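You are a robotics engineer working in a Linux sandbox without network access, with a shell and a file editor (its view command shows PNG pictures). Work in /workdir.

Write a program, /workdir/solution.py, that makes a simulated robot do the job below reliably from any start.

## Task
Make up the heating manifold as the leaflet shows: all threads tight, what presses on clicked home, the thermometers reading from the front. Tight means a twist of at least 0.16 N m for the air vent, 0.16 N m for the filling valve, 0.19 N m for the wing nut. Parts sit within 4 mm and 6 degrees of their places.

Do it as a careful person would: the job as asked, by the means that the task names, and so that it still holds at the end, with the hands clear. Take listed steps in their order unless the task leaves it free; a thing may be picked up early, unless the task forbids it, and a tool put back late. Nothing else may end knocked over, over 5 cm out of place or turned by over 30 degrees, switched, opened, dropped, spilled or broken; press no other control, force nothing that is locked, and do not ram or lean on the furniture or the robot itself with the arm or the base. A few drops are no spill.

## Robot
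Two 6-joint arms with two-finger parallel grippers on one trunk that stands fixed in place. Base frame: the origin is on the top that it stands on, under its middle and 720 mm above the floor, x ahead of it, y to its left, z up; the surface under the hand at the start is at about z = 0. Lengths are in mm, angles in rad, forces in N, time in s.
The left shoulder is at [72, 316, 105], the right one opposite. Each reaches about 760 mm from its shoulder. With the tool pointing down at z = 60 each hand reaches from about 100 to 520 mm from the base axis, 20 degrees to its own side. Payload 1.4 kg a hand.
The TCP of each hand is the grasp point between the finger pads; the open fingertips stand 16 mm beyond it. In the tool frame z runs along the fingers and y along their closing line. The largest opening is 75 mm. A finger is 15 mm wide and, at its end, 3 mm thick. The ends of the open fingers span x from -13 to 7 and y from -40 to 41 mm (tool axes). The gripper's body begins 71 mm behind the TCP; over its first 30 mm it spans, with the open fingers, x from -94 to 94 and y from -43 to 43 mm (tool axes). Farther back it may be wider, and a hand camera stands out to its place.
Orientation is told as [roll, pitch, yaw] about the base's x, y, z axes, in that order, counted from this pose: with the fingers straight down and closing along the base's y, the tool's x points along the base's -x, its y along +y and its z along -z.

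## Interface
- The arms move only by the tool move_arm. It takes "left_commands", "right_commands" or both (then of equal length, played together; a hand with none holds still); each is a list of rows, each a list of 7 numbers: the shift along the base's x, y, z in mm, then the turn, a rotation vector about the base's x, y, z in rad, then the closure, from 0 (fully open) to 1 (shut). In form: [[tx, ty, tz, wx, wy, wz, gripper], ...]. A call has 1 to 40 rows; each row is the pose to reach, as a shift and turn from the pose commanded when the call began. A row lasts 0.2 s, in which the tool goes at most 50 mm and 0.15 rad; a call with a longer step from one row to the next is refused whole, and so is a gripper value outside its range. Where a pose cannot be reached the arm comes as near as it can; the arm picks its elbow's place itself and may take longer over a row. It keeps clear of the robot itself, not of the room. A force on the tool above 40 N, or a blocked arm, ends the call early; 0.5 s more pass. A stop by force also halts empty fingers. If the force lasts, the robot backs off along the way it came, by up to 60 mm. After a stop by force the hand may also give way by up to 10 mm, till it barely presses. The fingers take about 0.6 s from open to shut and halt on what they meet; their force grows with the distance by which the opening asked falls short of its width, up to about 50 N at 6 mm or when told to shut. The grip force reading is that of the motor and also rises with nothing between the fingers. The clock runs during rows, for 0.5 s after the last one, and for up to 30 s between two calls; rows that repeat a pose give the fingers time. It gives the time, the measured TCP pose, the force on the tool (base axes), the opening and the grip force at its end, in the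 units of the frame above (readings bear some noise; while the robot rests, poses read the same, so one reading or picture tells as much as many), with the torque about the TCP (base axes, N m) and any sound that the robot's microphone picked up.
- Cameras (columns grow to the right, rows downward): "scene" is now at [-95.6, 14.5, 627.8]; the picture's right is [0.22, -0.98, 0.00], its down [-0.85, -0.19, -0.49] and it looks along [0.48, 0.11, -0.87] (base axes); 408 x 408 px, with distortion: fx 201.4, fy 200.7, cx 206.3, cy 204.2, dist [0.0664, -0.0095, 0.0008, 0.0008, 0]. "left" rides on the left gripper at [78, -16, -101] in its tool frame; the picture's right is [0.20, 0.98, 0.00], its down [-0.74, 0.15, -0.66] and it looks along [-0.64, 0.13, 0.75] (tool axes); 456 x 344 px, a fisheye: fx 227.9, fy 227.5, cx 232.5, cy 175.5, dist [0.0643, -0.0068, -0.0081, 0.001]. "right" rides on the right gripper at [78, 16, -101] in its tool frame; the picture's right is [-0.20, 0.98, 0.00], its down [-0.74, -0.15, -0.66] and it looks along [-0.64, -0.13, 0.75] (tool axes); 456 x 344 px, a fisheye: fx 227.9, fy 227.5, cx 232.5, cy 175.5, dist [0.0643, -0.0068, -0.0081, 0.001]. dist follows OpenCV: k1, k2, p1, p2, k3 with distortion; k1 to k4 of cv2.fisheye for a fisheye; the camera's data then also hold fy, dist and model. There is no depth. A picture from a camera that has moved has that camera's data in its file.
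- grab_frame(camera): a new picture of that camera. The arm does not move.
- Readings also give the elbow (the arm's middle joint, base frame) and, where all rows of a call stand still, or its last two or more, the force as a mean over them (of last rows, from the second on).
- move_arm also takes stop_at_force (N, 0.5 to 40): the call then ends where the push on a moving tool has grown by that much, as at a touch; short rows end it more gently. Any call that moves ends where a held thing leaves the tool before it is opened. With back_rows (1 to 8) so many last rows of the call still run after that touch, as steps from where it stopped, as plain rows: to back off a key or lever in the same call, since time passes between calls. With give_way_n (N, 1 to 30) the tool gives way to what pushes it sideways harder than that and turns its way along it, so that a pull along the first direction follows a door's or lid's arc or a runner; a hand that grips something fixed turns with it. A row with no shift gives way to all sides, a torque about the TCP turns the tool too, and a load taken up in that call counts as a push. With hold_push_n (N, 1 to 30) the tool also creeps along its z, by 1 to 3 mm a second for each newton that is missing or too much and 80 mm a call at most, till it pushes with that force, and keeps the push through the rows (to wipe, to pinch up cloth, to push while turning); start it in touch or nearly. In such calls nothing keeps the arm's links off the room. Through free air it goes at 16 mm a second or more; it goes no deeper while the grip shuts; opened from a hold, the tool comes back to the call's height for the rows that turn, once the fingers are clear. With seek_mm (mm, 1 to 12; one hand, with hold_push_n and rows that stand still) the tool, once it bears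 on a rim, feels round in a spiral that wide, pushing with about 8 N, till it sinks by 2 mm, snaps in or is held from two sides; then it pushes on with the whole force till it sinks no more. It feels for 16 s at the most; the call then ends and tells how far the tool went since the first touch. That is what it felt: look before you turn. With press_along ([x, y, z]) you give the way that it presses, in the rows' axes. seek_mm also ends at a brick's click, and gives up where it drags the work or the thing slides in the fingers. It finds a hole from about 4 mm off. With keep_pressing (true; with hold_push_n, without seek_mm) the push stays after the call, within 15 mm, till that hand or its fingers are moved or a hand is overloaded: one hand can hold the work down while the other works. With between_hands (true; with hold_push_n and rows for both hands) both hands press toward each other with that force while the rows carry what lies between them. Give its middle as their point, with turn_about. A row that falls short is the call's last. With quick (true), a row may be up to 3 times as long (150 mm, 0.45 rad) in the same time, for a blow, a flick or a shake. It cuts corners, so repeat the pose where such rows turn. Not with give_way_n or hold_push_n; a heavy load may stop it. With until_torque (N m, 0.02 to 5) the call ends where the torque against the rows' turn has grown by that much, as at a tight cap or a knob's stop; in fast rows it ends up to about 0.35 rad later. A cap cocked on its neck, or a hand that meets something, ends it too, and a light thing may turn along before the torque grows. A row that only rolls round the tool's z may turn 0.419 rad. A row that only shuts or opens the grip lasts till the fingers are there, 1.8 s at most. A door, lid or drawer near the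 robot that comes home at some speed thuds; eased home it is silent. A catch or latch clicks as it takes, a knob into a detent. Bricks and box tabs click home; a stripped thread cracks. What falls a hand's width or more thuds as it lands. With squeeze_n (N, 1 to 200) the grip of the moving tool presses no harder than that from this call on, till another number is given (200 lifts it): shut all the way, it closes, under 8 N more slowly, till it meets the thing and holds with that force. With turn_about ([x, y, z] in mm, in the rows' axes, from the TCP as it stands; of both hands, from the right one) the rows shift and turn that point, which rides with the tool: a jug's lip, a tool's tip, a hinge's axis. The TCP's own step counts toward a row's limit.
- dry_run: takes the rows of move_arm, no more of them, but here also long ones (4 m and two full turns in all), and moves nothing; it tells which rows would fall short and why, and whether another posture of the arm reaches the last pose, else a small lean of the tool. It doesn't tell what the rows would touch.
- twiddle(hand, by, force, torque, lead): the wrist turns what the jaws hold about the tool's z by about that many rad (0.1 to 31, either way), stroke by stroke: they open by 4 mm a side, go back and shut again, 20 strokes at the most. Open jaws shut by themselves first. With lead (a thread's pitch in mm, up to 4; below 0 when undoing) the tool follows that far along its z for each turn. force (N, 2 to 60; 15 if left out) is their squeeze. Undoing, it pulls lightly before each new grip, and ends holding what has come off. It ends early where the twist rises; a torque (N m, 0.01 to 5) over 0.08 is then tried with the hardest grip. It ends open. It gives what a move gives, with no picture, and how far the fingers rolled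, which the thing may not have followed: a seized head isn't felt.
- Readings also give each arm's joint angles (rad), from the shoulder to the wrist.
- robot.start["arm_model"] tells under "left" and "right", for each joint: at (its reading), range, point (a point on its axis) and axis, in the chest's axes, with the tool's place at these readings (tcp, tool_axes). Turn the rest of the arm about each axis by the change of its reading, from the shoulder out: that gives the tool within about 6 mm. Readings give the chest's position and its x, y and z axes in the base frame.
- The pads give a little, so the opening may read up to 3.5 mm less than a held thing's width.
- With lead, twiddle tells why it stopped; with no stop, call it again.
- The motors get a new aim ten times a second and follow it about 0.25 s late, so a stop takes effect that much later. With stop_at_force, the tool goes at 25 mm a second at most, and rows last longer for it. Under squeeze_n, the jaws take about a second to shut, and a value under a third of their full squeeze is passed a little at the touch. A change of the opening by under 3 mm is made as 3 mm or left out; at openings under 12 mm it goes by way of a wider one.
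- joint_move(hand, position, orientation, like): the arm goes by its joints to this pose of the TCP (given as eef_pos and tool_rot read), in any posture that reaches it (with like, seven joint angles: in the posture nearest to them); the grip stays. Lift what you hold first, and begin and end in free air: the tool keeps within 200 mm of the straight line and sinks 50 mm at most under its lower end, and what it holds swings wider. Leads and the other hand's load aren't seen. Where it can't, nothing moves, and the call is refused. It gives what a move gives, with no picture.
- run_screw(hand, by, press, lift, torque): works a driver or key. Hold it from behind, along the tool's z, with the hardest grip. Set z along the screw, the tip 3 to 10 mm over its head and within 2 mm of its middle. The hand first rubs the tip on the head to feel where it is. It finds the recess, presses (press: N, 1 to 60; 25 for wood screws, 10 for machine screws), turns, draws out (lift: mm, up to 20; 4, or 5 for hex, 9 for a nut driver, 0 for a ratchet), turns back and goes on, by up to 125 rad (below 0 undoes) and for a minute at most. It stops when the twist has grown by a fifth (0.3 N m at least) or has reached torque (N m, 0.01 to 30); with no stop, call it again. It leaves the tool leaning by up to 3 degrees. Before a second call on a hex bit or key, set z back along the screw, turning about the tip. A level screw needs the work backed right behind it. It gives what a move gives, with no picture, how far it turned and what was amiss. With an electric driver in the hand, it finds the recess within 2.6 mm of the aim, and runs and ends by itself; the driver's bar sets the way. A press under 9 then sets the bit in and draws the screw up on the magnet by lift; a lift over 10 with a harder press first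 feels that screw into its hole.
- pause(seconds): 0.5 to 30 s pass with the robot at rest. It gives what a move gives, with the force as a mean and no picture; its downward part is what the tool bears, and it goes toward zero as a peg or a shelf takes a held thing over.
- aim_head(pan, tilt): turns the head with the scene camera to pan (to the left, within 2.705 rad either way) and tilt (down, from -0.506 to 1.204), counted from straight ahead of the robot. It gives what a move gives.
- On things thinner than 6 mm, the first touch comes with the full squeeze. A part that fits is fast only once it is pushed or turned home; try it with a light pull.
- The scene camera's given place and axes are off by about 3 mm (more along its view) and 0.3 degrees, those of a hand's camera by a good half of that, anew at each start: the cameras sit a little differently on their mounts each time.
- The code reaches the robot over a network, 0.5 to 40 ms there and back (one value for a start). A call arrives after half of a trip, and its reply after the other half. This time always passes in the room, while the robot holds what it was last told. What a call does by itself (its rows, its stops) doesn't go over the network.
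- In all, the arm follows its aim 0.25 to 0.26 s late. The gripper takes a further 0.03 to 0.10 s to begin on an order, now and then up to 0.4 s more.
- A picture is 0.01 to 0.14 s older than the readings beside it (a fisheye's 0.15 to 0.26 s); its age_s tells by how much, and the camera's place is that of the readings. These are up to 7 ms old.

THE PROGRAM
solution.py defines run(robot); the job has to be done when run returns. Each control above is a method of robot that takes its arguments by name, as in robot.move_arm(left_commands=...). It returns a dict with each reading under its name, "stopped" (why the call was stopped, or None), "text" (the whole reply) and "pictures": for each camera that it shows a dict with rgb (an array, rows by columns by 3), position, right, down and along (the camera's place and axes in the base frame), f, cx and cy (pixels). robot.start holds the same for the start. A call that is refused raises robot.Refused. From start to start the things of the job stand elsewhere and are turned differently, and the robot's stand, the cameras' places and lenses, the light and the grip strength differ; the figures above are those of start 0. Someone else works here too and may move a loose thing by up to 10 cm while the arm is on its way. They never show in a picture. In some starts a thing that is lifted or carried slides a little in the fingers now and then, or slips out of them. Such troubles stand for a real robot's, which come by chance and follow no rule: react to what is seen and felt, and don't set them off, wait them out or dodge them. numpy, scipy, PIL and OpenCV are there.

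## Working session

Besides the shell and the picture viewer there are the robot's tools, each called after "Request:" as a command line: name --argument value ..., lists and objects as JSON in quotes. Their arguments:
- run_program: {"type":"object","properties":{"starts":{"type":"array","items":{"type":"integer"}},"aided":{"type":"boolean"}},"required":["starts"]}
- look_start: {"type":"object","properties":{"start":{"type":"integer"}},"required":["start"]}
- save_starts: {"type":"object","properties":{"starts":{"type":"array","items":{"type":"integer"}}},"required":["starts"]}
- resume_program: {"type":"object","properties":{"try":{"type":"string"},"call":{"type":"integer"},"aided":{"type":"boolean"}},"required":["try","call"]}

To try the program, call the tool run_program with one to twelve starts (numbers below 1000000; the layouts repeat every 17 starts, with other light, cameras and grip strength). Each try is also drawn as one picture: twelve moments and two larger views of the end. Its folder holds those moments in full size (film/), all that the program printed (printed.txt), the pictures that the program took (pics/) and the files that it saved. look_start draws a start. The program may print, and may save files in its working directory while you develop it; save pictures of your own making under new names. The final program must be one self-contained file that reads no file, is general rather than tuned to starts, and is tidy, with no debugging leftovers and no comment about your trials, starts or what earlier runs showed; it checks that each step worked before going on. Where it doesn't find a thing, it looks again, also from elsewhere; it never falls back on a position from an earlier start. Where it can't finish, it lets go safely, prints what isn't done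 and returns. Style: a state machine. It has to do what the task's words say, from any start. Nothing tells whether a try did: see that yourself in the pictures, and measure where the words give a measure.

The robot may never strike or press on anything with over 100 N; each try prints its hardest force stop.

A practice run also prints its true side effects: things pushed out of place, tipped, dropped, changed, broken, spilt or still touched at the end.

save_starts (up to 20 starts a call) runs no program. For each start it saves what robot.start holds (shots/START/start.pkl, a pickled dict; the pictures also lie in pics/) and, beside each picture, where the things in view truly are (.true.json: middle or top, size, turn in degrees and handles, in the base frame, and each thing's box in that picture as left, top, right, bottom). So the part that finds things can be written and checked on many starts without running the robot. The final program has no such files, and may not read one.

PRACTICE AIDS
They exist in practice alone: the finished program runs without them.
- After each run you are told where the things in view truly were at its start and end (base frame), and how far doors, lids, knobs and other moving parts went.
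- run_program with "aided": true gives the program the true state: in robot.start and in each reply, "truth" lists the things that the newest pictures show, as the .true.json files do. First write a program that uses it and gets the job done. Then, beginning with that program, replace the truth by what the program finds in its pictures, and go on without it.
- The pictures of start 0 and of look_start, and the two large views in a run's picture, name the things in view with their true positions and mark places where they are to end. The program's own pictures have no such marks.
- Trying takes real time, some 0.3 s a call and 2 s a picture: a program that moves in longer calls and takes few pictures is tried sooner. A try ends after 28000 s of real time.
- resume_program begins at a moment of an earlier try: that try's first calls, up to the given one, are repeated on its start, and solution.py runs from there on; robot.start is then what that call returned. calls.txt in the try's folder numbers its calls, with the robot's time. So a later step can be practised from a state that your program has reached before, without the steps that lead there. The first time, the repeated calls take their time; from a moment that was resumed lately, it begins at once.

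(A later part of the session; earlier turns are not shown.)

```bash
cd /workdir; cat src/h_plan.py; cat dev/tp.py; cat dev/pv.py | head -60
```

```text
# ------------------------------------------------------------------------------------------- planning

HOVER = 45.0
REGRASP_COST = 4.0
BENCH_HALF = 530.0


class Move:
    """One pick and place: the arm, the part, the number of the grasp and the opening before it.

    stops are the poses in which the part may be set down on the bench; they are None if it goes to its place.
    """

    def __init__(self, arm, part, number, opening, stops, cost):
        self.arm, self.part, self.number, self.opening, self.stops, self.cost = arm, part, number, opening, stops, cost


def load_points(arm):
    return None if arm.load is None else apply(arm.held, arm.load.kind.hull)


def column(arm, T, heights):
    """The postures with the tool at these heights above T."""
    return arm.near_joints(np.array([shift(z=h) @ T for h in heights]))


def posture_cost(arm, T):
    """How awkward it is to work with the tool at T; infinite where the arm can't."""
    q = arm.joints(T)
    room = leeway(q)
    return np.where(room > 0.04, 1.5 * ramp(-room, -0.2, -0.04) ** 2 + ramp(-q[..., 2], -0.85, -0.4) ** 2
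                    + 2 * (1 + T[..., 2, 2]), np.inf)


def bench_cost(kind, T, numbers=slice(None)):
    """For grasps of a part that rests at T: how near the hand comes to the bench, and how lopsided it holds.

    A nut that lies on its barrel may have rolled onto one wing; only upright fingers then meet both wings.
    """
    tools, widths, loose = T @ kind.grasps[numbers], kind.widths[numbers], kind.loose[numbers]
    cost = np.full(len(tools), np.inf)
    suited = np.where(loose, abs(T[2, 2] - kind.rests[-1][2, 2]) < 0.5, np.abs(tools[:, 2, 1]) < (0.55 if kind.round else 0.2))
    index = np.nonzero(suited & (tools[:, 2, 2] < -0.4))[0]
    for width in np.unique(widths[index]):
        some = index[widths[index] == width]
        balls = hand_balls('right', round(min(width + 16, OPEN)))
        height = apply(tools[some], balls[:, :3])[..., 2] - balls[:, 3]
        tips, body = height[:, balls[:, 2] > -12].min(1), height[:, balls[:, 2] <= -12].min(1)
        fits = (tips > (0.5 if kind.round else -1.5)) & (body > 2.5)
        cost[some] = np.where(fits, 2 * ramp(-body, -14, -2.5) ** 2 + ramp(-tips, -3, 0), np.inf)
    rolls = not kind.round and abs(T[2, 2]) < 0.2
    awkward = (4 + 3 * rolls if len(kind.rests) > 1 else 8) + np.maximum(widths - kind.widths[0], 0) / 25
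    cost += np.where(loose, awkward, 6 * rolls * ramp(tools[:, 2, 2], -0.92, -0.72))
    return cost + 8 * tools[:, 2, 1] ** 2


def view_cost(T):
    """How poorly the camera tells where a part lies between the fingers, when it looks along the bench."""
    return 2 * ramp(-T[..., 2, :3] @ unit(CAMERA * (1, 0, 1)), -0.55, -0.2) ** 2


def failure_cost(part, arm, tools):
    """How often the arm has failed to get hold of the part with its tool turned much like each of these."""
    return sum((3.0 * (np.linalg.norm(tools[:, :3, :3] - tool[:3, :3], axis=(1, 2)) < 0.5)
                for hand, tool in part.failures if hand == arm.hand), np.zeros(len(tools)))


def mount_cost(arm, kind, T):
    """Adds to posture_cost: laying needs a view from above, all else the wrist above the work, wound back to turn."""
    cost = posture_cost(arm, T) + 1.5 * ramp(-arm.joints(T)[..., 2], -0.95, -0.5) ** 2
    if kind.joint == 'lay':
        cost = cost + 2 * view_cost(T)
    else:
        wrist = TOOL * T[..., :2, 2] + (kind.joint == 'press') * TOOL_OFFSET * T[..., :2, 0]
        cost = cost + (np.linalg.norm(wrist, axis=-1) / 55) ** 4
    if kind.joint == 'screw':
        cost = cost + 0.4 * (SIDE[arm.hand] * arm.joints(T)[..., 5] - LOWEST[5])
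    return cost


class Planner:
    """Chooses grasps, places to set a part down on the way, and paths."""

    def __init__(self, room):
        self.room, self.barred = room, []
        self.random = np.random.default_rng(1)
        self.views = self.random.uniform([-1.5, -0.6, 0.6, 0.0, 0.8, -1.9], [1.7, 1.1, 2.3, 1.45, 2.34, 1.9], (24000, 6))

    def route(self, arm, goal, opening, beyond=()):
        """A clear path to the posture goal, or None. The robot's guard has to pass it, and the postures beyond it."""
        start, load = arm.q, load_points(arm)
        ends = self.room.clearance(arm, np.array([start, goal]), opening, load=load)
        if ends[1] < 0 or leeway(goal) < 0.02:
            return None
        swing = np.array([550, 550, 450, 300, 250, 130]) + (0 if load is None else np.abs(load).max())
        marks = np.array([0 * CAMERA, CAMERA])

        def clear(a, b, most, slope):
            """Near either end the gap may be small; it has to grow with the level distance from there."""
            q = np.linspace(a, b, int(np.abs(b - a) @ swing / 22) + 3)
            spots = apply(arm.tool(np.r_[[start, goal], q]), marks)[..., :2]
            away = np.linalg.norm(spots[2:, None] - spots[:2], axis=3).max(2)
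            need = np.minimum((np.minimum(ends, 3 + most / 4) - 2 + slope * away).min(1), most)
            return all((self.room.clearance(arm, q[k::4], opening, load=load, most=most + 1) > need[k::4]).all()
                       for k in (2, 0, 1, 3))

        def lifted(q, height, upright):
            return column(arm, arm.tool(q), [height])[0] if upright else arm.raised(q, [height])[0]

        def trials(count):
            yield []
            for level, upright in itertools.product((110, 150, 200, 260), (False, True)):
                up = [lifted(q, max(20.0, level - arm.tool(q)[2, 3]), upright) for q in (start, goal)]
                yield from ([up[1]], [up[0]], up)
            for k in range(count):
                up = [lifted(q, self.random.uniform(20, 160), k % 2) for q in (start, goal)]
                via = (up[0] + up[1]) / 2 + self.random.normal(0, 1, 6) * (0.35, 0.2, 0.3, 0.3, 0.3, 0.5)
                yield [up[0], via, up[1]]

        def exposure(vias):
            path = np.array([start, *vias, goal])
            heights = arm.tool(np.linspace(path[:-1], path[1:], 5))[..., 2, 3]
            return (heights ** 3).mean(0) @ (np.abs(np.diff(path, axis=0)) @ swing)

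        def low_trials():
            """Ways that climb late and little, so that a load that slips does not fall hard and roll far."""
            ways, (first, last) = list(trials(0)), arm.tool(np.array([start, goal]))[:, 2, 3]
            turns = [start + share * (goal - start) for share in (0.8, 0.6, 0.4)]
            turns += [arm.joints(shift(x=-back) @ arm.tool(goal)) for back in (85, 115, 150)]
            for via, cruise, over in itertools.product(turns, (0, 28), (20, 45, 70)):
                off, low, high, top = (lifted(q, z - arm.tool(q)[2, 3], False) for q, z in (
                    (start, first + cruise), (via, first + cruise), (via, last + over), (goal, last + over)))
                ways += [[off] * (cruise > 0) + rest for rest in ([low, top], [low, high, top])]
            return sorted(ways, key=exposure)

        rounds = [(30, 0.3, trials(8)), (16, 0.2, trials(40)), (8, 0.06, trials(40))]
        if arm.load is not None and arm.load.kind.round:
            rounds[0] = 19, 0.2, low_trials()
        for most, slope, ways in rounds:
            paths = ([start, *(np.clip(q, LOWEST + 0.05, HIGHEST - 0.05) for q in vias), goal] for vias in ways)
            free = (path[1:] for path in paths if all(clear(a, b, most, slope) for a, b in zip(path, path[1:])))
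            for path in itertools.islice(free, 7):
                if arm.would_pass(path + list(beyond)):
                    return path
        return None

    def room_cost(self, arm, T, opening, part, width, present):
        """How tight it is for the hand to come down to T, close to this width on the part and go up again.

        It is infinite where the hand would touch anything; present says whether the part is in the open fingers' way.
        """
        q = arm.raised(arm.joints(T), (0, 15, 30, HOVER))
        if any(other is arm and np.abs(posture - q[0]).max() < 0.2 for other, posture in self.barred):
            return np.inf
        gap = self.room.clearance(arm, q, opening, None if present else part, tips=6.0).min()
        if gap < 1 or leeway(q).min() < 0.02 or self.room.clearance(arm, q[:2], width, part, tips=6.0).min() < 0.5:
            return np.inf
        return 3 * ramp(-gap, -7, -1) ** 2 + 12 * (present and self.guarded(arm, q[0], opening))

    def guarded(self, arm, q, opening):
        """Whether the hand is so near to the robot itself in this posture that its guard would object."""
        (T, centres), balls = arm.tool(q[None], links=True), hand_balls(arm.hand, round(opening))
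        gap = (self.room.robot_gap(arm, apply(T, balls[:, :3]), centres) - balls[:, 3]).min()
        return gap < 55 and not arm.would_reach(arm.raised(q, [-4])[0], opening)

    def best_tool(self, arm, tools, cost, part, width, spares, present=False, most=10):
        """Of these tool poses, each with a cost so far, the one that is best with the room it finds.

        Gives its whole cost, its number and the best opening; that is width and one of the spares, the first if it can.
        """
        best = np.inf, None, None
        for k in np.argsort(cost)[:most]:
            for rank, opening in enumerate(np.minimum(width + np.array(spares), OPEN)):
                if cost[k] + 0.4 * rank < best[0]:
                    total = cost[k] + 0.4 * rank + self.room_cost(arm, tools[k], opening, part, width, present)
                    best = (total, k, opening) if total < best[0] else best
        return best

    def placing(self, arm, part, targets, grip, width, final, most=24):
        """Of the poses in which the part may be set down with this grasp, the number of the best and its cost."""
        tools = targets @ grip
        cost = mount_cost(arm, part.kind, tools) if final else posture_cost(arm, tools) + 8 * tools[:, 2, 1] ** 2
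        cost, k, _ = self.best_tool(arm, tools, cost, part, width, [12], most=most)
        return k, cost

    def margins(self, part, poses):
        """How much room there is to spare around the part in each of these poses on the bench."""
        room = self.room
        hull = apply(poses, part.kind.hull[:16 + int(part.kind.size.max() / 7)])
        hull[..., 2] = np.minimum(hull[..., 2], 14)
        gaps = [room.gap(hull.reshape(-1, 3), part, 50.0, bench=False).reshape(hull.shape[:2]), room.from_bars(hull) - 30,
                BENCH_HALF - np.abs(hull[..., 1] - room.plate.pose[1, 3]), hull[..., 0] - 20]
        gaps += [np.linalg.norm(hull[..., :2] - foot[:2], axis=2) - 105 for foot in (*map(arm_base, SIDE), 0 * EX)]
        return np.min(gaps, (0, 2), initial=50)

    def stations(self, part, rests):
        """Free places on the bench for the part in each of these ways to rest, with a cost for each.

        A part that can roll is best kept near the middle of the bench, once the bars no longer need the room there.
        """
        kind, room, bulky = part.kind, self.room, part.kind.size.max() > 300
        spots = np.array([(x, y, 0.0) for x in range(130, 531, 25) for y in range(-675, 676, 25)])
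        reach = np.min([np.linalg.norm(spots[:, :2] - arm_base(hand)[:2], axis=1) for hand in SIDE], 0)
        gap = np.minimum(room.gap(spots + 20 * EZ, part, 110.0, bench=False), room.from_bars(spots) - 25)
        gap -= kind.size[:2].min() / 2
        keep = (reach > (150 if bulky else 190)) & (reach < 440) & (gap > (7 if bulky else 22)) & room.on_bench(spots)
        spots, poses, costs = spots[keep][np.argsort(-gap[keep])], [], []
        central = kind.round and len(room.mounted()) > 2
        for rest in rests:
            chosen = []
            for yaw in [0] if kind.alike and rest is kind.rests[0] else np.arange(0, 2 * pi, pi / (12 if bulky else 6)):
                T = np.array([shift(*spot) @ spin(EZ, yaw) @ rest for spot in spots]).reshape(-1, 4, 4)
                gap, first = self.margins(part, T), len(chosen)
                for k in np.argsort(-gap, kind='stable'):
                    if gap[k] > 7 and all(length((T[k] - other)[:2, 3]) > 45 for other, _ in chosen[first:]):
                        chosen.append((T[k], 1.5 * ramp(-gap[k], -50, -14) ** 2 + 3 * ramp(-gap[k], -14, -7)))
            poses.append(np.array([T for T, _ in chosen]).reshape(-1, 4, 4))
            costs += [cost + length((T - part.pose)[:2, 3]) / 600
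                      + 2.0 * central * ramp(length((T - room.plate.pose)[:2, 3]), 280, 520)
                      + 3.0 * sum(length((T - stay)[:3, 2:] * (40, 1)) < 30 for stay in part.stays) for T, cost in chosen]
        return poses, np.array(costs)

    def visit_costs(self, kind, poses, families=slice(None)):
        """For each arm, pose (all resting alike) and family of grasps: the cost, were nothing in the way."""
        costs = np.full((len(self.room.arms), len(poses), kind.family.max() + 1), np.inf, np.float32)
        base = bench_cost(kind, poses[0])
        usable = np.nonzero((base < np.inf) & np.isin(kind.family, np.arange(costs.shape[2])[families]))[0]
        for a, arm in enumerate(self.room.arms):
            for some in batches(usable, 1 + 20000 // len(poses)):
                cost = posture_cost(arm, poses[:, None] @ kind.grasps[some]) + base[some]
                for k, family in enumerate(kind.family[some]):
                    costs[a, :, family] = np.minimum(costs[a, :, family], cost[:, k])
        return costs

    def rule_out(self, part, visits):
        """Makes the costs of those loose grasps infinite for which the part's neighbours leave no room."""
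        kind = part.kind
        widths = (kind.widths * kind.loose)[kind.first]
        for (arm, costs), width in itertools.product(zip(self.room.arms, visits), np.unique(widths)[1:]):
            some = np.nonzero((widths == width) & (costs < np.inf))[0]
            q = arm.joints(part.pose @ kind.grasps[kind.first[some]])
            costs[some[self.room.clearance(arm, q, min(width + 14, OPEN), part, tips=6.0, most=2) < 1]] = np.inf

    @staticmethod
    def cheapest_way(kind, poses, visits, tolls, mounts, least):
        """The cost and the steps (arm, place, family) from place 0 to the goal (place -1), with least to two stops.

        A part may be stood up leaning a little, that is with the tool placed as for a steeper family.
        """
        steeper = [kind.family[kind.gripped[kind.first]]]
        for _ in kind.leaning_costs[1:]:
            steeper.append(kind.steeper[steeper[-1]])
        steeper, lying = np.array(steeper), poses[:, 2, 2] < 0.7
        extra = np.where(np.outer(lying, kind.leaning_costs), np.inf, kind.leaning_costs)
        drops, values = visits[..., steeper[0]], []
        onward = [mounts[:, steeper[0]] + np.float32(3 * REGRASP_COST * kind.loose[kind.first])]
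        for families, cost in zip(steeper[1:], np.float32(extra.T[1:])):
            drops = np.minimum(drops, visits[..., families] + cost[:, None])
        for _ in range(2):
            values.append(np.float32((visits + onward[-1][:, None]).min((0, 2)) + tolls))
            onward.append((drops + values[-1][:, None]).min(1))
        totals = [(visits[:, 0] + cost).min() if stops >= least else np.inf for stops, cost in enumerate(onward)]
        steps, place = [], 0
        for stops in range(int(np.argmin(totals)), -1, -1):
            a, family = np.unravel_index(np.argmin(visits[:, place] + onward[stops]), mounts.shape)
            steps.append((a, place, family))
            place = int(np.argmin(drops[a, :, family] + values[stops - 1])) if stops else -1
            lean = np.argmin(visits[a, place, steeper[:, family]] + extra[place]) if stops else 0
            steps.append((a, place, steeper[lean, family]))
        return min(totals), steps

    def plan(self, part, goal, least=0):
        """The next move that takes a part toward its goal, with at least so many stops, or tips a fallen one."""
        kind = part.kind
        if kind is kind.proper:
            return self.first_move(part, goal @ kind.turns, least)
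        (poses,), costs = self.stations(part, [kind.outcome])
        poses = poses[np.argsort(costs)[:max(40, len(costs) // 2)], None]
        for tip in kind.tips * (len(poses) > 0):
            goals = (poses @ tip @ kind.turns).reshape(-1, 4, 4)
            move = self.first_move(part, goals, 0)
            if move is not None:
                move.stops = goals if move.stops is None else move.stops
                return move
        return None

    def first_move(self, part, goals, least):
        """The first move on the part's cheapest way to one of the goals, or None.

        The way is first sought as if nothing stood about; then the room at each of its steps is checked.
        The longer the search goes on, the more it favours the steps that it has checked.
        """
        kind, arms = part.kind, self.room.arms
        poses, tolls, loose = part.pose[None], np.array([np.inf]), kind.loose[kind.first]
        mounts = np.full((len(arms), len(loose)), np.inf, np.float32)
        mounts[:, ~loose] = [mount_cost(arm, kind, goals[:, None] @ kind.grasps[kind.first[~loose]]).min(0) for arm in arms]
        visits, checked, widened = self.visit_costs(kind, poses), {}, False
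        for attempt in range(700):
            doubt = np.full(visits.shape, 0.25 + attempt / 100, np.float32)
            for step in checked:
                if step[1] >= 0:
                    doubt[step] = 0
            total, steps = self.cheapest_way(kind, poses, visits + doubt, tolls, mounts, least)
            if total > REGRASP_COST + 2 and not widened:
                stations, costs = self.stations(part, kind.rests)
                self.rule_out(part, visits[:, 0])
                start = np.where(loose, visits[:, 0].min(0), 0)
                useful = start <= min(np.sort(start[loose])[:60].max(initial=0), 99)
                visits = np.concatenate([visits] + [self.visit_costs(kind, T, useful) for T in stations if len(T)], 1)
                poses, tolls, widened = np.concatenate([poses] + stations), np.r_[tolls, costs + REGRASP_COST], True
                continue
            if total == np.inf:
                break
            unchecked = [step for step in steps if step not in checked]
            if not unchecked:
                (a, _, _), (_, place, family) = steps[:2]
                number, opening = checked[steps[0]]
                stops = poses[place] @ kind.grasps[kind.family == family] @ inverse(kind.grasps[kind.gripped[number]])
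                return Move(arms[a], part, number, opening, None if place < 0 else stops, total)
            a, place, family = step = unchecked[0]
            members, width = np.nonzero(kind.family == family)[0], kind.widths[kind.first[family]]
            if place < 0:
                checked[step], mounts[a, family] = self.placing(arms[a], part, goals, kind.grasps[members[0]], width,
                                                                kind is kind.proper)
                continue
            tools = poses[place] @ kind.grasps[members]
            cost = posture_cost(arms[a], tools) + bench_cost(kind, poses[place], members)
            if place == 0:
                cost = cost + view_cost(tools) + failure_cost(part, arms[a], tools)
            part.pose = poses[place]
            visits[a, place, family], k, opening = self.best_tool(arms[a], tools, cost, part, width, [22, 14], True)
            part.pose = poses[0]
            checked[step] = None if k is None else (members[k], opening)
        return None

    def viewpoints(self, arm, picture, points):
        """Postures in free air, and for each how well its camera would see each of the points (0 to 1)."""
        T = arm.tool(self.views)
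        camera = T @ arm.mount
        keep = (T[:, 2, 3] > 135) & (T[:, 2, 2] < -0.55) & (camera[:, 2, 3] > 190) & (camera[:, 2, 3] < 330)
        sweep, sight = Sweep(picture, []), []
        sweep.open = cv2.erode(sweep.open.astype(np.uint8), np.ones((11, 11), np.uint8), borderValue=0) > 0
        for some in batches(camera[keep], 200):
            p = apply(inverse(some), points).astype(np.float32)
            distance = np.linalg.norm(p, axis=2)
            steep = (some[:, 2, 3, None] - points[:, 2]) / distance
            sight.append(np.float32(sweep.shows(picture.pixels(p)) * ramp(-distance, -440, -310) * ramp(steep, 0.45, 0.65)))
        return self.views[keep], np.concatenate(sight)
"""pictures of tidy runs"""
from pv import *
def raw(st,n,hand,width,r=24):
    f=rundir(r,st)+f'/pics/{n:03d}_{hand}';d=json.load(open(f+'.json'));d['rgb']=cv2.imread(f+'.png')[...,::-1]
    s0=pickle.load(open(f'/workdir/shots/{st%17}/start.pkl','rb'));b=Job(type('R',(),dict(start=s0,Refused=KeyError)))
    arm=next(a for a in b.arms if a.hand==hand);p=Picture(d);p.arm=arm;p.opening=arm.width=width;p.hand=[(hand_shape(round(width)),inverse(arm.mount))]
    b.calibrated=b.surveyed=True
    return b,arm,p
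def mount(b,labels,x,y):
    b.room.plate=Body(b.plate,shift(x,y,0))
    for pl in b.places:
        if pl.label in labels:
            p=Body(pl.kind.shape,pl.pose(b.room.plate),pl.kind,0.9);p.place=pl;pl.part=p;pl.done=pl.fast=True;b.room.parts.append(p)
def align(b,p):
    T=inverse(p.pose)@b.room.plate.pose
    fits=[fit_edges(p,b.manifold(),S,information([20]*3+[0.1]*3),p.hand,anchor=T,spans=(20,14,10,6,4,2.5,2)) for S in [spin(a,0.06)@T for a in (EX,-EX,EY,-EY)]+[T]+[T@shift(*s) for s in np.r_[np.eye(3),-np.eye(3)]*10]]
    f=max(fits,key=lambda f:f.count);p.pose=b.room.plate.pose@inverse(f.pose);return f.support,f.count
"""helpers to read a run's logged pictures"""
from tk import *
ASKED=[];FORMS={f.name:f for k in KINDS.values() for f in k.forms}
def records(f):
    f=open(f,'rb');out=[]
    while True:
        try: out.append(pickle.load(f))
        except Exception: return out
def rundir(r,st): return f'/workdir/v/f{st}' if r=='f' else f'/workdir/runs/{int(r):03d}_start{st}'
def pics(r,st): return records(rundir(r,st)+'/pics.pkl')
def calls(r,st): return records(rundir(r,st)+'/calls.pkl')
def picture(rec):
    d=dict(rec['data']);d['rgb']=cv2.imdecode(d['rgb'],1)[...,::-1];p=Picture(d);p.pose=rec['pose'];p.hand=[(hand_shape(round(rec['width'])),inverse(rec['mount']))];return p
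PLATE=Shape(plate_solids(),4)
def bodies_of(state,parts=True):
    B=[Body(PLATE,state['plate']),Body(LEAFLET,state['leaflet'])]
    for n,T,m,place,held in state['parts'] if parts else []:
        if not held: b=Body(FORMS[n].shape,T,FORMS[n],m);b.place=place;B.append(b)
    return B
def shown(rec,state=None,s=1,crop=None):
    p=picture(rec);items=in_camera(p,bodies_of(state or rec['state']))
    if rec['load']: items=[(FORMS[rec['load']].shape,inverse(rec['mount'])@rec['held'])]+items
    return overlay(p,items,s,crop,others=p.hand,allv=True)
def job_at(rec,state=None,st=0):
    """a Job in the state logged with this picture, and the picture"""
    L=state or rec['state'];s0=pickle.load(open(f'/workdir/shots/{st%17}/start.pkl','rb'));b=Job(type('R',(),dict(start=s0,Refused=KeyError)));room=b.room
    room.plate=Body(b.plate,L['plate']);room.leaflet=Body(LEAFLET,L['leaflet']);room.parts=[]
    for a,e in zip(b.arms,L['arms']): a.error,a.mount,a.sense,a.q=e;a.would_pass=lambda p:True;a.would_reach=lambda q,o:ASKED.append(q) is None
    arm=next(a for a in b.arms if a.hand==rec['hand']);arm.width=rec['width']
    for n,T,m,pl,h in L['parts']:
        p=Body(FORMS[n].shape,T,FORMS[n],m);room.parts.append(p);b.calibrated=b.surveyed=True
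        if pl: p.place=next(x for x in b.places if x.label==pl);p.place.part=p;p.place.done=pl!=L['place']
        if h: arm.load,arm.held=p,rec['held']
    b.place=next((x for x in b.places if x.label==L['place']),None)
    pic=picture(rec);pic.arm=arm;pic.q=rec['q'];pic.opening=rec['width'];return b,arm,pic
def from_checkpoint(r,st,n):
    import io,zlib
    class U(pickle.Unpickler):
        def find_class(s,m,n): return globals()[n] if n in globals() and m!='builtins' and not m.startswith('numpy') else super().find_class(m,n)
        def persistent_load(s,i):
            t,v=i
            return globals()[v] if t=='g' else FORMS[v] if t=='k' else FORMS[v].shape if t=='s' else None
    b,n=U(io.BytesIO(zlib.decompress(open(rundir(r,st)+'/ck_%04d.bin'%n,'rb').read()))).load();b.planner=Planner(b.room)
    b.surveyed=True
    for p in b.room.parts: p.upset=getattr(p,'upset',False)
    for a in b.arms: a.would_pass=lambda p:True;a.would_reach=lambda q,o:ASKED.append(q) is None
    return b
```

View /workdir/runs/025_start130/film.png

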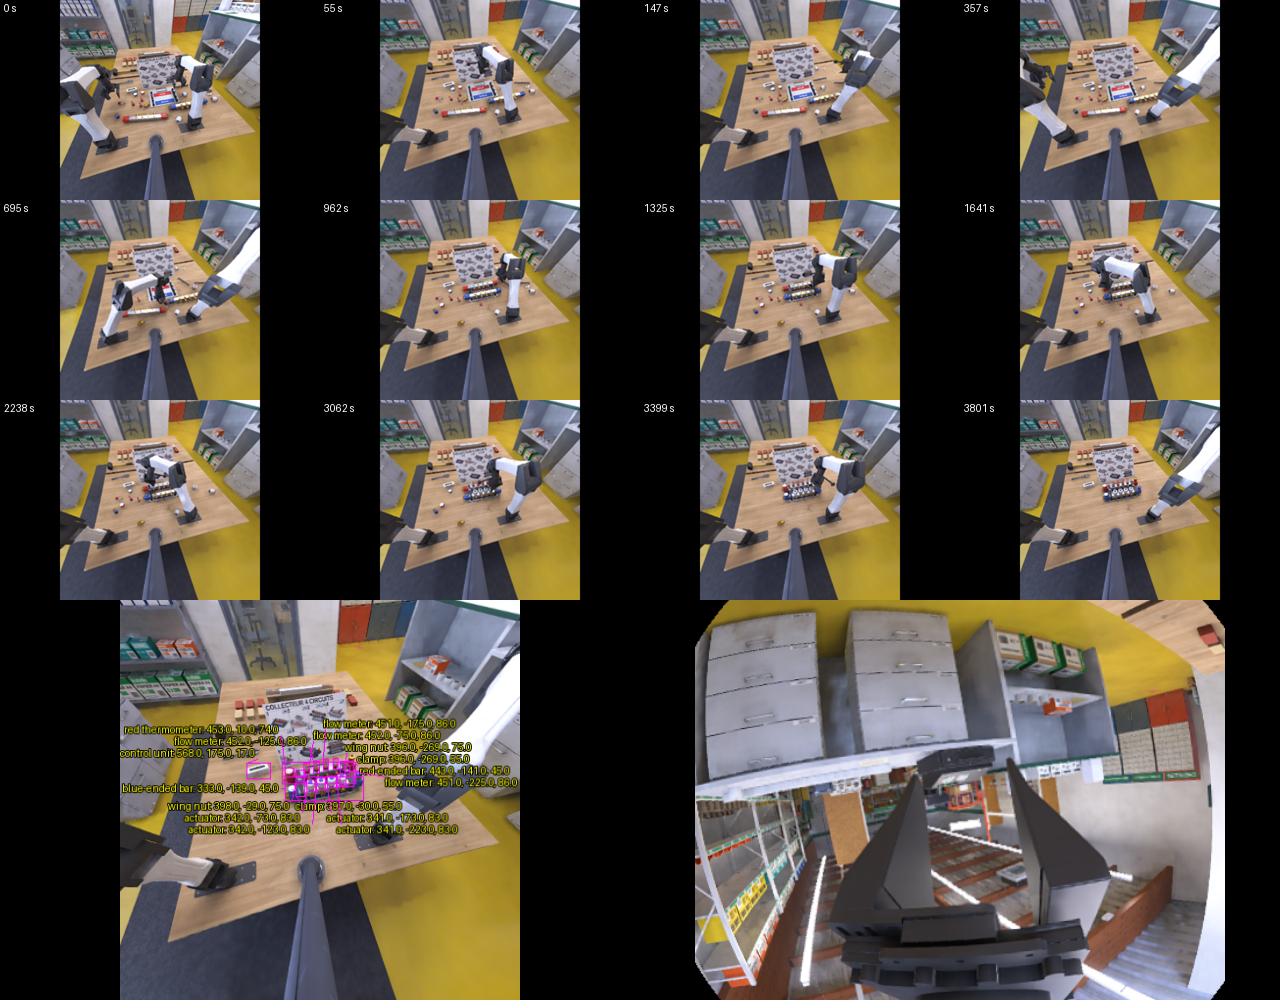

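```bash
cd /workdir; head -40 runs/025_start130/calls.txt | cut -c1-170; ls runs/025_start130/pics | grep png | head -30
```

```text
1 0.8 s joint_move
2 4.7 s move_arm
3 5.5 s joint_move
4 9.4 s move_arm
5 10.6 s aim_head
6 11.7 s pause
7 11.7 s grab_frame
8 20.7 s aim_head
9 21.7 s pause
10 21.8 s grab_frame
11 25.2 s aim_head
12 26.2 s pause
13 26.3 s grab_frame
14 28.8 s aim_head
15 29.8 s pause
16 29.9 s grab_frame
17 31.9 s aim_head
18 32.9 s pause
19 33.0 s grab_frame
20 33.6 s grab_frame
21 33.8 s dry_run
22 38.7 s move_arm
23 39.5 s joint_move
24 39.5 s grab_frame
25 40.4 s dry_run
26 44.0 s move_arm
27 44.8 s joint_move
28 44.8 s grab_frame
29 45.5 s dry_run
30 49.3 s move_arm
31 50.0 s joint_move
32 50.1 s grab_frame
33 51.1 s dry_run
34 53.4 s move_arm
35 54.2 s joint_move
36 54.2 s grab_frame
37 54.5 s dry_run
38 57.9 s move_arm
39 58.6 s joint_move
40 58.7 s grab_frame
000_left.png
000_right.png
000_scene.png
009_scene.png
013_scene.png
016_scene.png
019_scene.png
022_scene.png
023_right.png
028_right.png
033_right.png
038_right.png
042_right.png
047_right.png
052_right.png
056_right.png
062_right.png
067_right.png
072_right.png
077_right.png
082_right.png
087_right.png
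091_right.png
096_right.png
101_right.png
1022_right.png
1025_right.png
1029_right.png
102_left.png
1035_right.png
```

```bash
cd /workdir; ls runs/023_start96 | head -30; grep -n "PLAN\|CLEAR\|DONE control" runs/023_start96/log.txt | head -12 | cut -c1-200; grep -n "PLAN\|CLEAR\|DONE control" runs/022_start79/log.txt | head -12 | cut -c1-200; echo; awk '$2<720' runs/025_start130/calls.txt | awk '{d=$2-p; if(d>9) print $0, "gap", d; p=$2}' | head -50; ls runs/025_start130/pics | grep png | sort -n | head -90 | tr '\n' ' '
```

```text
calls.pkl
calls.txt
ck_0280.bin
ck_0381.bin
ck_0409.bin
ck_0438.bin
ck_0462.bin
ck_0496.bin
ck_1041.bin
ck_1463.bin
ck_1496.bin
ck_1557.bin
ck_1621.bin
ck_1682.bin
ck_2075.bin
ck_2187.bin
ck_2241.bin
ck_2279.bin
ck_2339.bin
ck_2573.bin
ck_2748.bin
film
film.png
log.txt
pics
pics.pkl
printed.txt
solution.py
state.pkl
9: 281 155 CLEAR actuator [383 -372 20.3] 8.436528
21: 347 178 CLEAR red thermometer [511 67.6 13.1] 5.8632503
43: 383 227 CLEAR air vent [334 44.9 16.8] 12.606853
57: 412 259 CLEAR flow meter [410 85 28.4] 5.104751
73: 444 280 NO PLAN control unit [array([572.89 , 178.927,  16.5  ])]
76: 449 284 CLEAR red bar [205 63.3 27.1] 7.097928
77: 449 284 PLAN control unit [205 63.3 27.1] merit 0.679 left cost 7.097928 final False tilt 0.388
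91: 481 307 PLAN control unit [572 179 16.5] merit 0.889 left cost 7.241222 final False tilt 0.262
107: 524 332 PLAN control unit [155 -23.1 19] merit 0.966 right cost 0.6138936 final True tilt 0.263
155: 596 381 DONE control unit
158: 596 381 PLAN red bar [229 74.5 26.4] merit 0.679 right cost 1.7184199 final True tilt 0.272
185: 639 409 PLAN blue bar [253 -358 25.9] merit 0.427 right cost 0.918177 final True tilt 0.262
9: 446 225 CLEAR actuator [388 -373 20.3] 9.052687
20: 480 247 CLEAR red thermometer [519 63.3 13.1] 6.0195546
43: 512 275 CLEAR air vent [341 41.6 16.8] 12.331176
58: 548 309 CLEAR flow meter [416 82 28.6] 5.1243734
74: 584 332 PLAN control unit [580 179 16.5] merit 0.879 left cost 14.647248 final False tilt 0.393
92: 614 353 PLAN control unit [357 273 18.3] merit 0.951 right cost 9.878091 final False tilt 0.786
108: 662 378 PLAN control unit [130 -499 15.1] merit 0.951 right cost 0.6453778 final True tilt 0.267
155: 729 427 DONE control unit
158: 729 427 PLAN red bar [210 62.1 26.8] merit 0.558 right cost 1.6243901 final True tilt 0.265
196: 793 471 PLAN blue bar [256 -357 25.9] merit 0.506 right cost 0.92141366 final True tilt 0.262
236: 855 513 PLAN right clamp [518 -409 8.53] merit 0.985 right cost 0.0 final True tilt 0
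262: 897 540 PLAN left clamp [397 -614 8.53] merit 0.89 right cost 0.034220554 final True tilt 0.131

49 98.5 s dry_run gap 30
117 247.2 s dry_run gap 30.1
153 356.5 s dry_run gap 30
000_left.png 000_right.png 000_scene.png 009_scene.png 013_scene.png 016_scene.png 019_scene.png 022_scene.png 023_right.png 028_right.png 033_right.png 038_right.png 042_right.png 047_right.png 052_right.png 056_right.png 062_right.png 067_right.png 072_right.png 077_right.png 082_right.png 087_right.png 091_right.png 096_right.png 101_right.png 102_left.png 109_left.png 114_left.png 118_left.png 123_left.png 127_left.png 131_left.png 137_left.png 142_left.png 146_left.png 151_left.png 156_left.png 160_left.png 165_left.png 169_left.png 174_left.png 178_left.png 183_left.png 187_left.png 191_left.png 195_left.png 200_left.png 204_left.png 208_left.png 212_left.png 216_left.png 223_right.png 227_right.png 231_right.png 236_right.png 240_right.png 244_right.png 248_right.png 252_right.png 259_left.png 263_left.png 267_left.png 271_left.png 275_left.png 280_left.png 284_left.png 288_left.png 292_left.png 298_right.png 303_right.png 308_right.png 310_right.png 315_right.png 319_right.png 325_right.png 329_right.png 331_right.png 335_right.png 341_right.png 346_right.png 353_left.png 356_left.png 361_left.png 365_left.png 371_left.png 384_right.png 386_right.png 394_right.png 400_right.png 406_right.png 
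```

```bash
cd /workdir; cat src/i_bench.py
```

```text
# ------------------------------------------------------------------------------------ looking about

BARS, CONVINCING = ('red bar', 'blue bar'), 0.45


class Bench:
    """Getting to know the bench: where the plate, the leaflet and the parts are, and how the arms' readings err."""

    def __init__(self, robot):
        self.robot = robot
        self.arms = [Arm(robot, hand) for hand in SIDE]
        self.room = Room(self.arms)
        self.planner, self.calibration = Planner(self.room), Calibration(self.arms)
        self.plate = Shape(plate_solids(), 4)
        self.sample, self.calibrated, self.surveyed = {}, False, False
        self.trail, self.sought = -500 * EX, (None, PARKED)

    def travel(self, arm, goal, opening=None, beyond=()):
        """Takes the arm to a posture by a clear path; slowly, with a load that could roll away if it slipped."""
        for other in self.arms:
            if other is not arm and np.abs(other.q - PARKED).max() > 0.2:
                self.park(other)
        self.come_free(arm)
        width = max(arm.opening if opening is None else opening, arm.width * bool(arm.load))
        path = self.planner.route(arm, goal, width, beyond)
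        if path is None:
            raise NoWay(f'the {arm.hand} arm has no clear way')
        arm.follow(path, opening, step=18.0 if arm.load is not None and arm.load.kind.round else 44.0, halt=2)
        arm.anchor()

    def come_free(self, arm):
        """Lifts the hand out from between things."""
        if arm.adrift:
            arm.anchor()
        for _ in range(2):
            if self.room.clearance(arm, arm.q[None], arm.width, load=load_points(arm))[0] < 2 and arm.tool()[2, 3] < 200:
                arm.rise(22)

    def hover(self, arm, T, height, opening=None):
        """Takes the tool to this height over T; a place that can't be come at is barred from further plans."""
        _, q = self.sought = arm, arm.joints(T)
        try:
            self.travel(arm, arm.raised(q, [height])[0], opening, [q])
        except Trouble:
            self.planner.barred.append(self.sought)
            raise

    def park(self, arm):
        self.come_free(arm)
        path = self.planner.route(arm, PARKED, arm.width)
        arm.follow(path or self.way_up(arm) + [PARKED], rest=0, halt=2)

    @staticmethod
    def way_up(arm):
        """A way straight up and back from wherever the arm is, to above everything."""
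        path = list(column(arm, arm.tool(), [40, 90]))
        return path + [np.r_[path[-1][0], PARKED[1:5], path[-1][5]]]

    def clear_the_view(self):
        for arm in self.arms:
            arm.anchor()
            arm.follow(self.way_up(arm) + [PARKED], OPEN, rest=0)

    def head_sweep(self, pan, bodies):
        self.robot.aim_head(pan=pan, tilt=1.0)
        self.robot.pause(seconds=0.5)
        return Sweep(Picture(self.robot.grab_frame(camera='scene')['pictures']['scene']), bodies)

    def find_fixture(self, sweep, shape, key, colour, spread, spans, support=0.7):
        camera, yaws = inverse(sweep.picture.pose), np.arange(-0.4, 0.41, 0.05)
        guesses = sweep.guesses(shape.skin(600), np.eye(4), key, colour, yaws, self.room.on_bench, 8, 4, 30)
        fits = [fit_edges(sweep.picture, shape, camera @ T, information(spread, camera[:3, :3]), spans=spans) for T in guesses]
        fit = max(fits, key=lambda fit: fit.support * fit.count, default=None)
        if fit is None or fit.support < support:
            return None
        T = sweep.picture.pose @ fit.pose
        return Body(shape, shift(*T[:2, 3]) @ spin(EZ, heading(T[:3, 0])))

    def find_fixtures(self):
        """Finds the plate, the leaflet and the bars with the head's camera."""
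        room = self.room
        for pan in (0.0, 0.5, -0.5, 0.25, -0.25):
            sweep = self.head_sweep(pan, room.bodies())
            room.plate = room.plate or self.find_fixture(sweep, self.plate, (-BAR_X, 60, PLATE_TOP), BLUE,
                                                         [15, 15, 2, 0.005, 0.005, 0.1], (5, 3, 2, 1.5))
            room.leaflet = room.leaflet or self.find_fixture(sweep, LEAFLET, (10, 0, 17), WHITE,
                                                             [25, 25, 2, 0.005, 0.02, 0.1], (10, 7, 5, 3, 2))
            if room.plate and room.leaflet:
                sweep.hide(in_camera(sweep.picture, room.bodies()))
                for kind in self.missing(BARS, 0.2):
                    room.add(sweep.parts(kind, room.on_bench, room.bodies(), 2)[:1])
                if not self.missing(BARS, 0.2):
                    return
        if not (room.plate and room.leaflet):
            raise Trouble('the plate or the leaflet is not to be seen')

    def missing(self, names=KINDS, merit=0.35):
        return [KINDS[name] for name in names
                if sum(part.kind.proper.name == name and part.merit > merit for part in self.room.parts) < KINDS[name].count]

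    def tour(self, arm, postures):
        """Pictures from these postures, taken in a short round; those that can't be reached are left out."""
        postures = list(postures)
        while postures:
            k = int(np.argmin([(np.abs(q - arm.q) * (2.5, 2, 2, 1, 1, 1)).max() for q in postures]))
            try:
                self.travel(arm, postures.pop(k), OPEN)
            except Trouble:
                continue
            yield arm.look()

    def free_views(self, arm, postures):
        return self.room.clearance(arm, postures, OPEN) > 18

    def calibrate(self, arm):
        """Looks at the plate from several sides and fits the error of the arm's readings to what is seen."""
        room, pictures, found = self.room, [], 0
        self.sample[arm] = arm.look()
        points = apply(room.plate.pose, [(x, y, PLATE_TOP) for x in (-70, 0, 70) for y in (-110, 0, 110)])
        postures, sight = self.planner.viewpoints(arm, self.sample[arm], points)
        postures = postures[np.argsort(-sight.sum(1))[:160]]
        weights = np.array([2, 2, 2, 1, 1, 0.7])
        for picture in self.tour(arm, spread_out(postures[self.free_views(arm, postures)] * weights, 7) / weights):
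            pictures.append(picture)
            found += self.sight_plate(picture, wide=found < 3)
        if found < 3:
            raise Trouble(f'the {arm.hand} camera does not make out the plate')
        arm.find_mount(pictures)
        self.recalibrate()
        return pictures

    def sight_plate(self, picture, wide):
        """Adds a sighting of the plate to the calibration; wide allows for a camera pose that is still rough."""
        room = self.room
        picture.update()
        T = inverse(picture.pose) @ room.plate.pose
        starts = [spin(axis, 0.06) @ T for axis in (EX, -EX, EY, -EY)] * wide + [T]
        others = picture.hand + in_camera(picture, room.bodies(room.plate)) * (not wide)
        fits = [fit_edges(picture, self.plate, S, information([20] * 3 + [0.1] * 3), others, anchor=T,
                          spans=(20, 14, 10, 6, 4, 2.5, 2)) for S in starts]
        fit = max(fits, key=lambda fit: fit.count)
        if fit.support < 0.7 or fit.count < 120:
            return False
        self.calibration.sightings.append((picture, fit))
        self.recalibrate()
        return True

    def recalibrate(self):
        """Refits the arms' errors to all that they have seen before the work began, and moves the parts to suit."""
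        if not self.calibrated:
            self.calibration.landmarks = [(apply(part.rest, part.kind.middle)[2], part.views)
                                          for part in self.room.parts if len(part.views) > 1]
            self.calibration.solve(self.room.plate.pose)
        for part in self.room.parts:
            if part.picture is not None and part.picture.arm is not None:
                part.picture.update()
                part.pose = part.picture.pose @ part.fit.pose
                part.pose = part.settled(part.picture.pose[:3, 3], self.room.floor(part.middle))

    def cells(self, on_plate=False):
        """A grid of points over the part of the bench on which loose parts may lie, or over the plate."""
        p = np.array([(x, y, 15.0) for x in range(90, 760, 40) for y in range(-700, 701, 40)])
        near = self.room.plate.shape.distance(apply(inverse(self.room.plate.pose), p)) < 12
        return p[self.room.on_bench(p) & (near == on_plate)]

    def scan(self, arm, points, most=9):
        """Pictures of those of the points that are on the arm's side, from as few postures as will do."""
        points = points[points[:, 1] * SIDE[arm.hand] < 30]
        if not len(points):
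            return
        postures, sight = self.planner.viewpoints(arm, self.sample[arm], points)
        sight *= self.planner.random.uniform(0.8, 1, (len(sight), 1))
        chosen, seen = [], np.zeros(len(points))
        while len(chosen) < most:
            gain = np.maximum(sight - seen, 0).sum(1)
            k = int(np.argmax(gain))
            if gain[k] < max(0.3, 0.012 * len(points)):
                break
            if self.free_views(arm, postures[k:k + 1])[0]:
                chosen.append(postures[k])
                seen = np.maximum(seen, np.minimum(1.4 * sight[k], 1))
            sight[k] = 0
        yield from self.tour(arm, chosen)

    def take_in(self, picture, kinds, on_plate=False):
        """Adds the parts of these kinds that the picture shows to what is known.

        Once the arms are calibrated, only what no convincing part accounts for is searched. A part that is lost after
        the survey may have fallen over, and what is seen near its trail gets the benefit of the doubt.
        """
        picture.update()
        room, eye = self.room, picture.pose[:3, 3]
        fixed = [body for body in room.bodies() if not any(body.kind in kind.forms for kind in kinds) or body.place is not None
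                 or self.calibrated and body.merit > CONVINCING]
        sweep = Sweep(picture, [body for body in fixed if not (on_plate and body is room.plate)])
        for kind in kinds:
            found = [part for form in (kind.forms if self.surveyed else [kind])
                     for part in sweep.parts(form, lambda p: room.on_bench(p) & (np.linalg.norm(p - eye, axis=1) < 450), fixed,
                                             kind.count + 1 + 4 * self.calibrated, PLATE_TOP * on_plate)]
            for part in found:
                if self.surveyed and len(kind.forms) > 1:
                    part.upset = True
                    part.merit *= (1 if part.kind is kind else 0.85) / (1 + (room.afloat(part) / 9) ** 2)
                part.merit += 0.2 * ramp(-length((part.middle - self.trail)[:2]), -150, -60) * (part.merit < CONVINCING)
            room.add(found)
            sure = [part for part in found if part.merit > CONVINCING and part in room.parts]
            fixed = fixed + sure
            sweep.hide(in_camera(picture, sure))
        self.recalibrate()

    def take_stock(self):
        """Finds everything on the bench, and looks again for what is missing."""
        kinds, pictures = list(KINDS.values()), []
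        self.clear_the_view()
        self.find_fixtures()
        for arm in self.arms:
            for picture in itertools.chain(self.calibrate(arm), self.scan(arm, self.cells())):
                self.take_in(picture, kinds)
                pictures.append(picture)
        self.calibrated = True
        for picture in pictures:
            self.take_in(picture, self.missing(merit=0.62))
        for arm in 2 * self.arms[::-1]:
            self.room.keep_best()
            log('missing', [kind.name for kind in self.missing()])
            self.seek(arm, self.cells(), self.missing(), lambda: not self.missing())
        self.room.keep_best()
        self.surveyed = True

    def seek(self, arm, points, kinds, enough, on_plate=False):
        """Looks over these points for parts of these kinds, till enough are found."""
        for picture in () if enough() else self.scan(arm, points):
            self.take_in(picture, kinds, on_plate)
            if enough():
                return

    def look_for(self, kind, near):
        """Seeks a loose part: first round the point near, then all over the bench, and last on the plate."""
        def found():
            return any(part.merit > 0.33 for part in self.room.loose(kind))

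        cells = self.cells()
        arms = sorted(self.arms, key=lambda arm: length(arm_base(arm.hand) - near))
        for points, on_plate in ((cells[np.linalg.norm(cells - near, axis=1) < 170], False), (cells, False),
                                 (self.cells(True), True)):
            for arm in arms:
                self.seek(arm, points, [kind], found, on_plate)
        self.room.keep_best()
```

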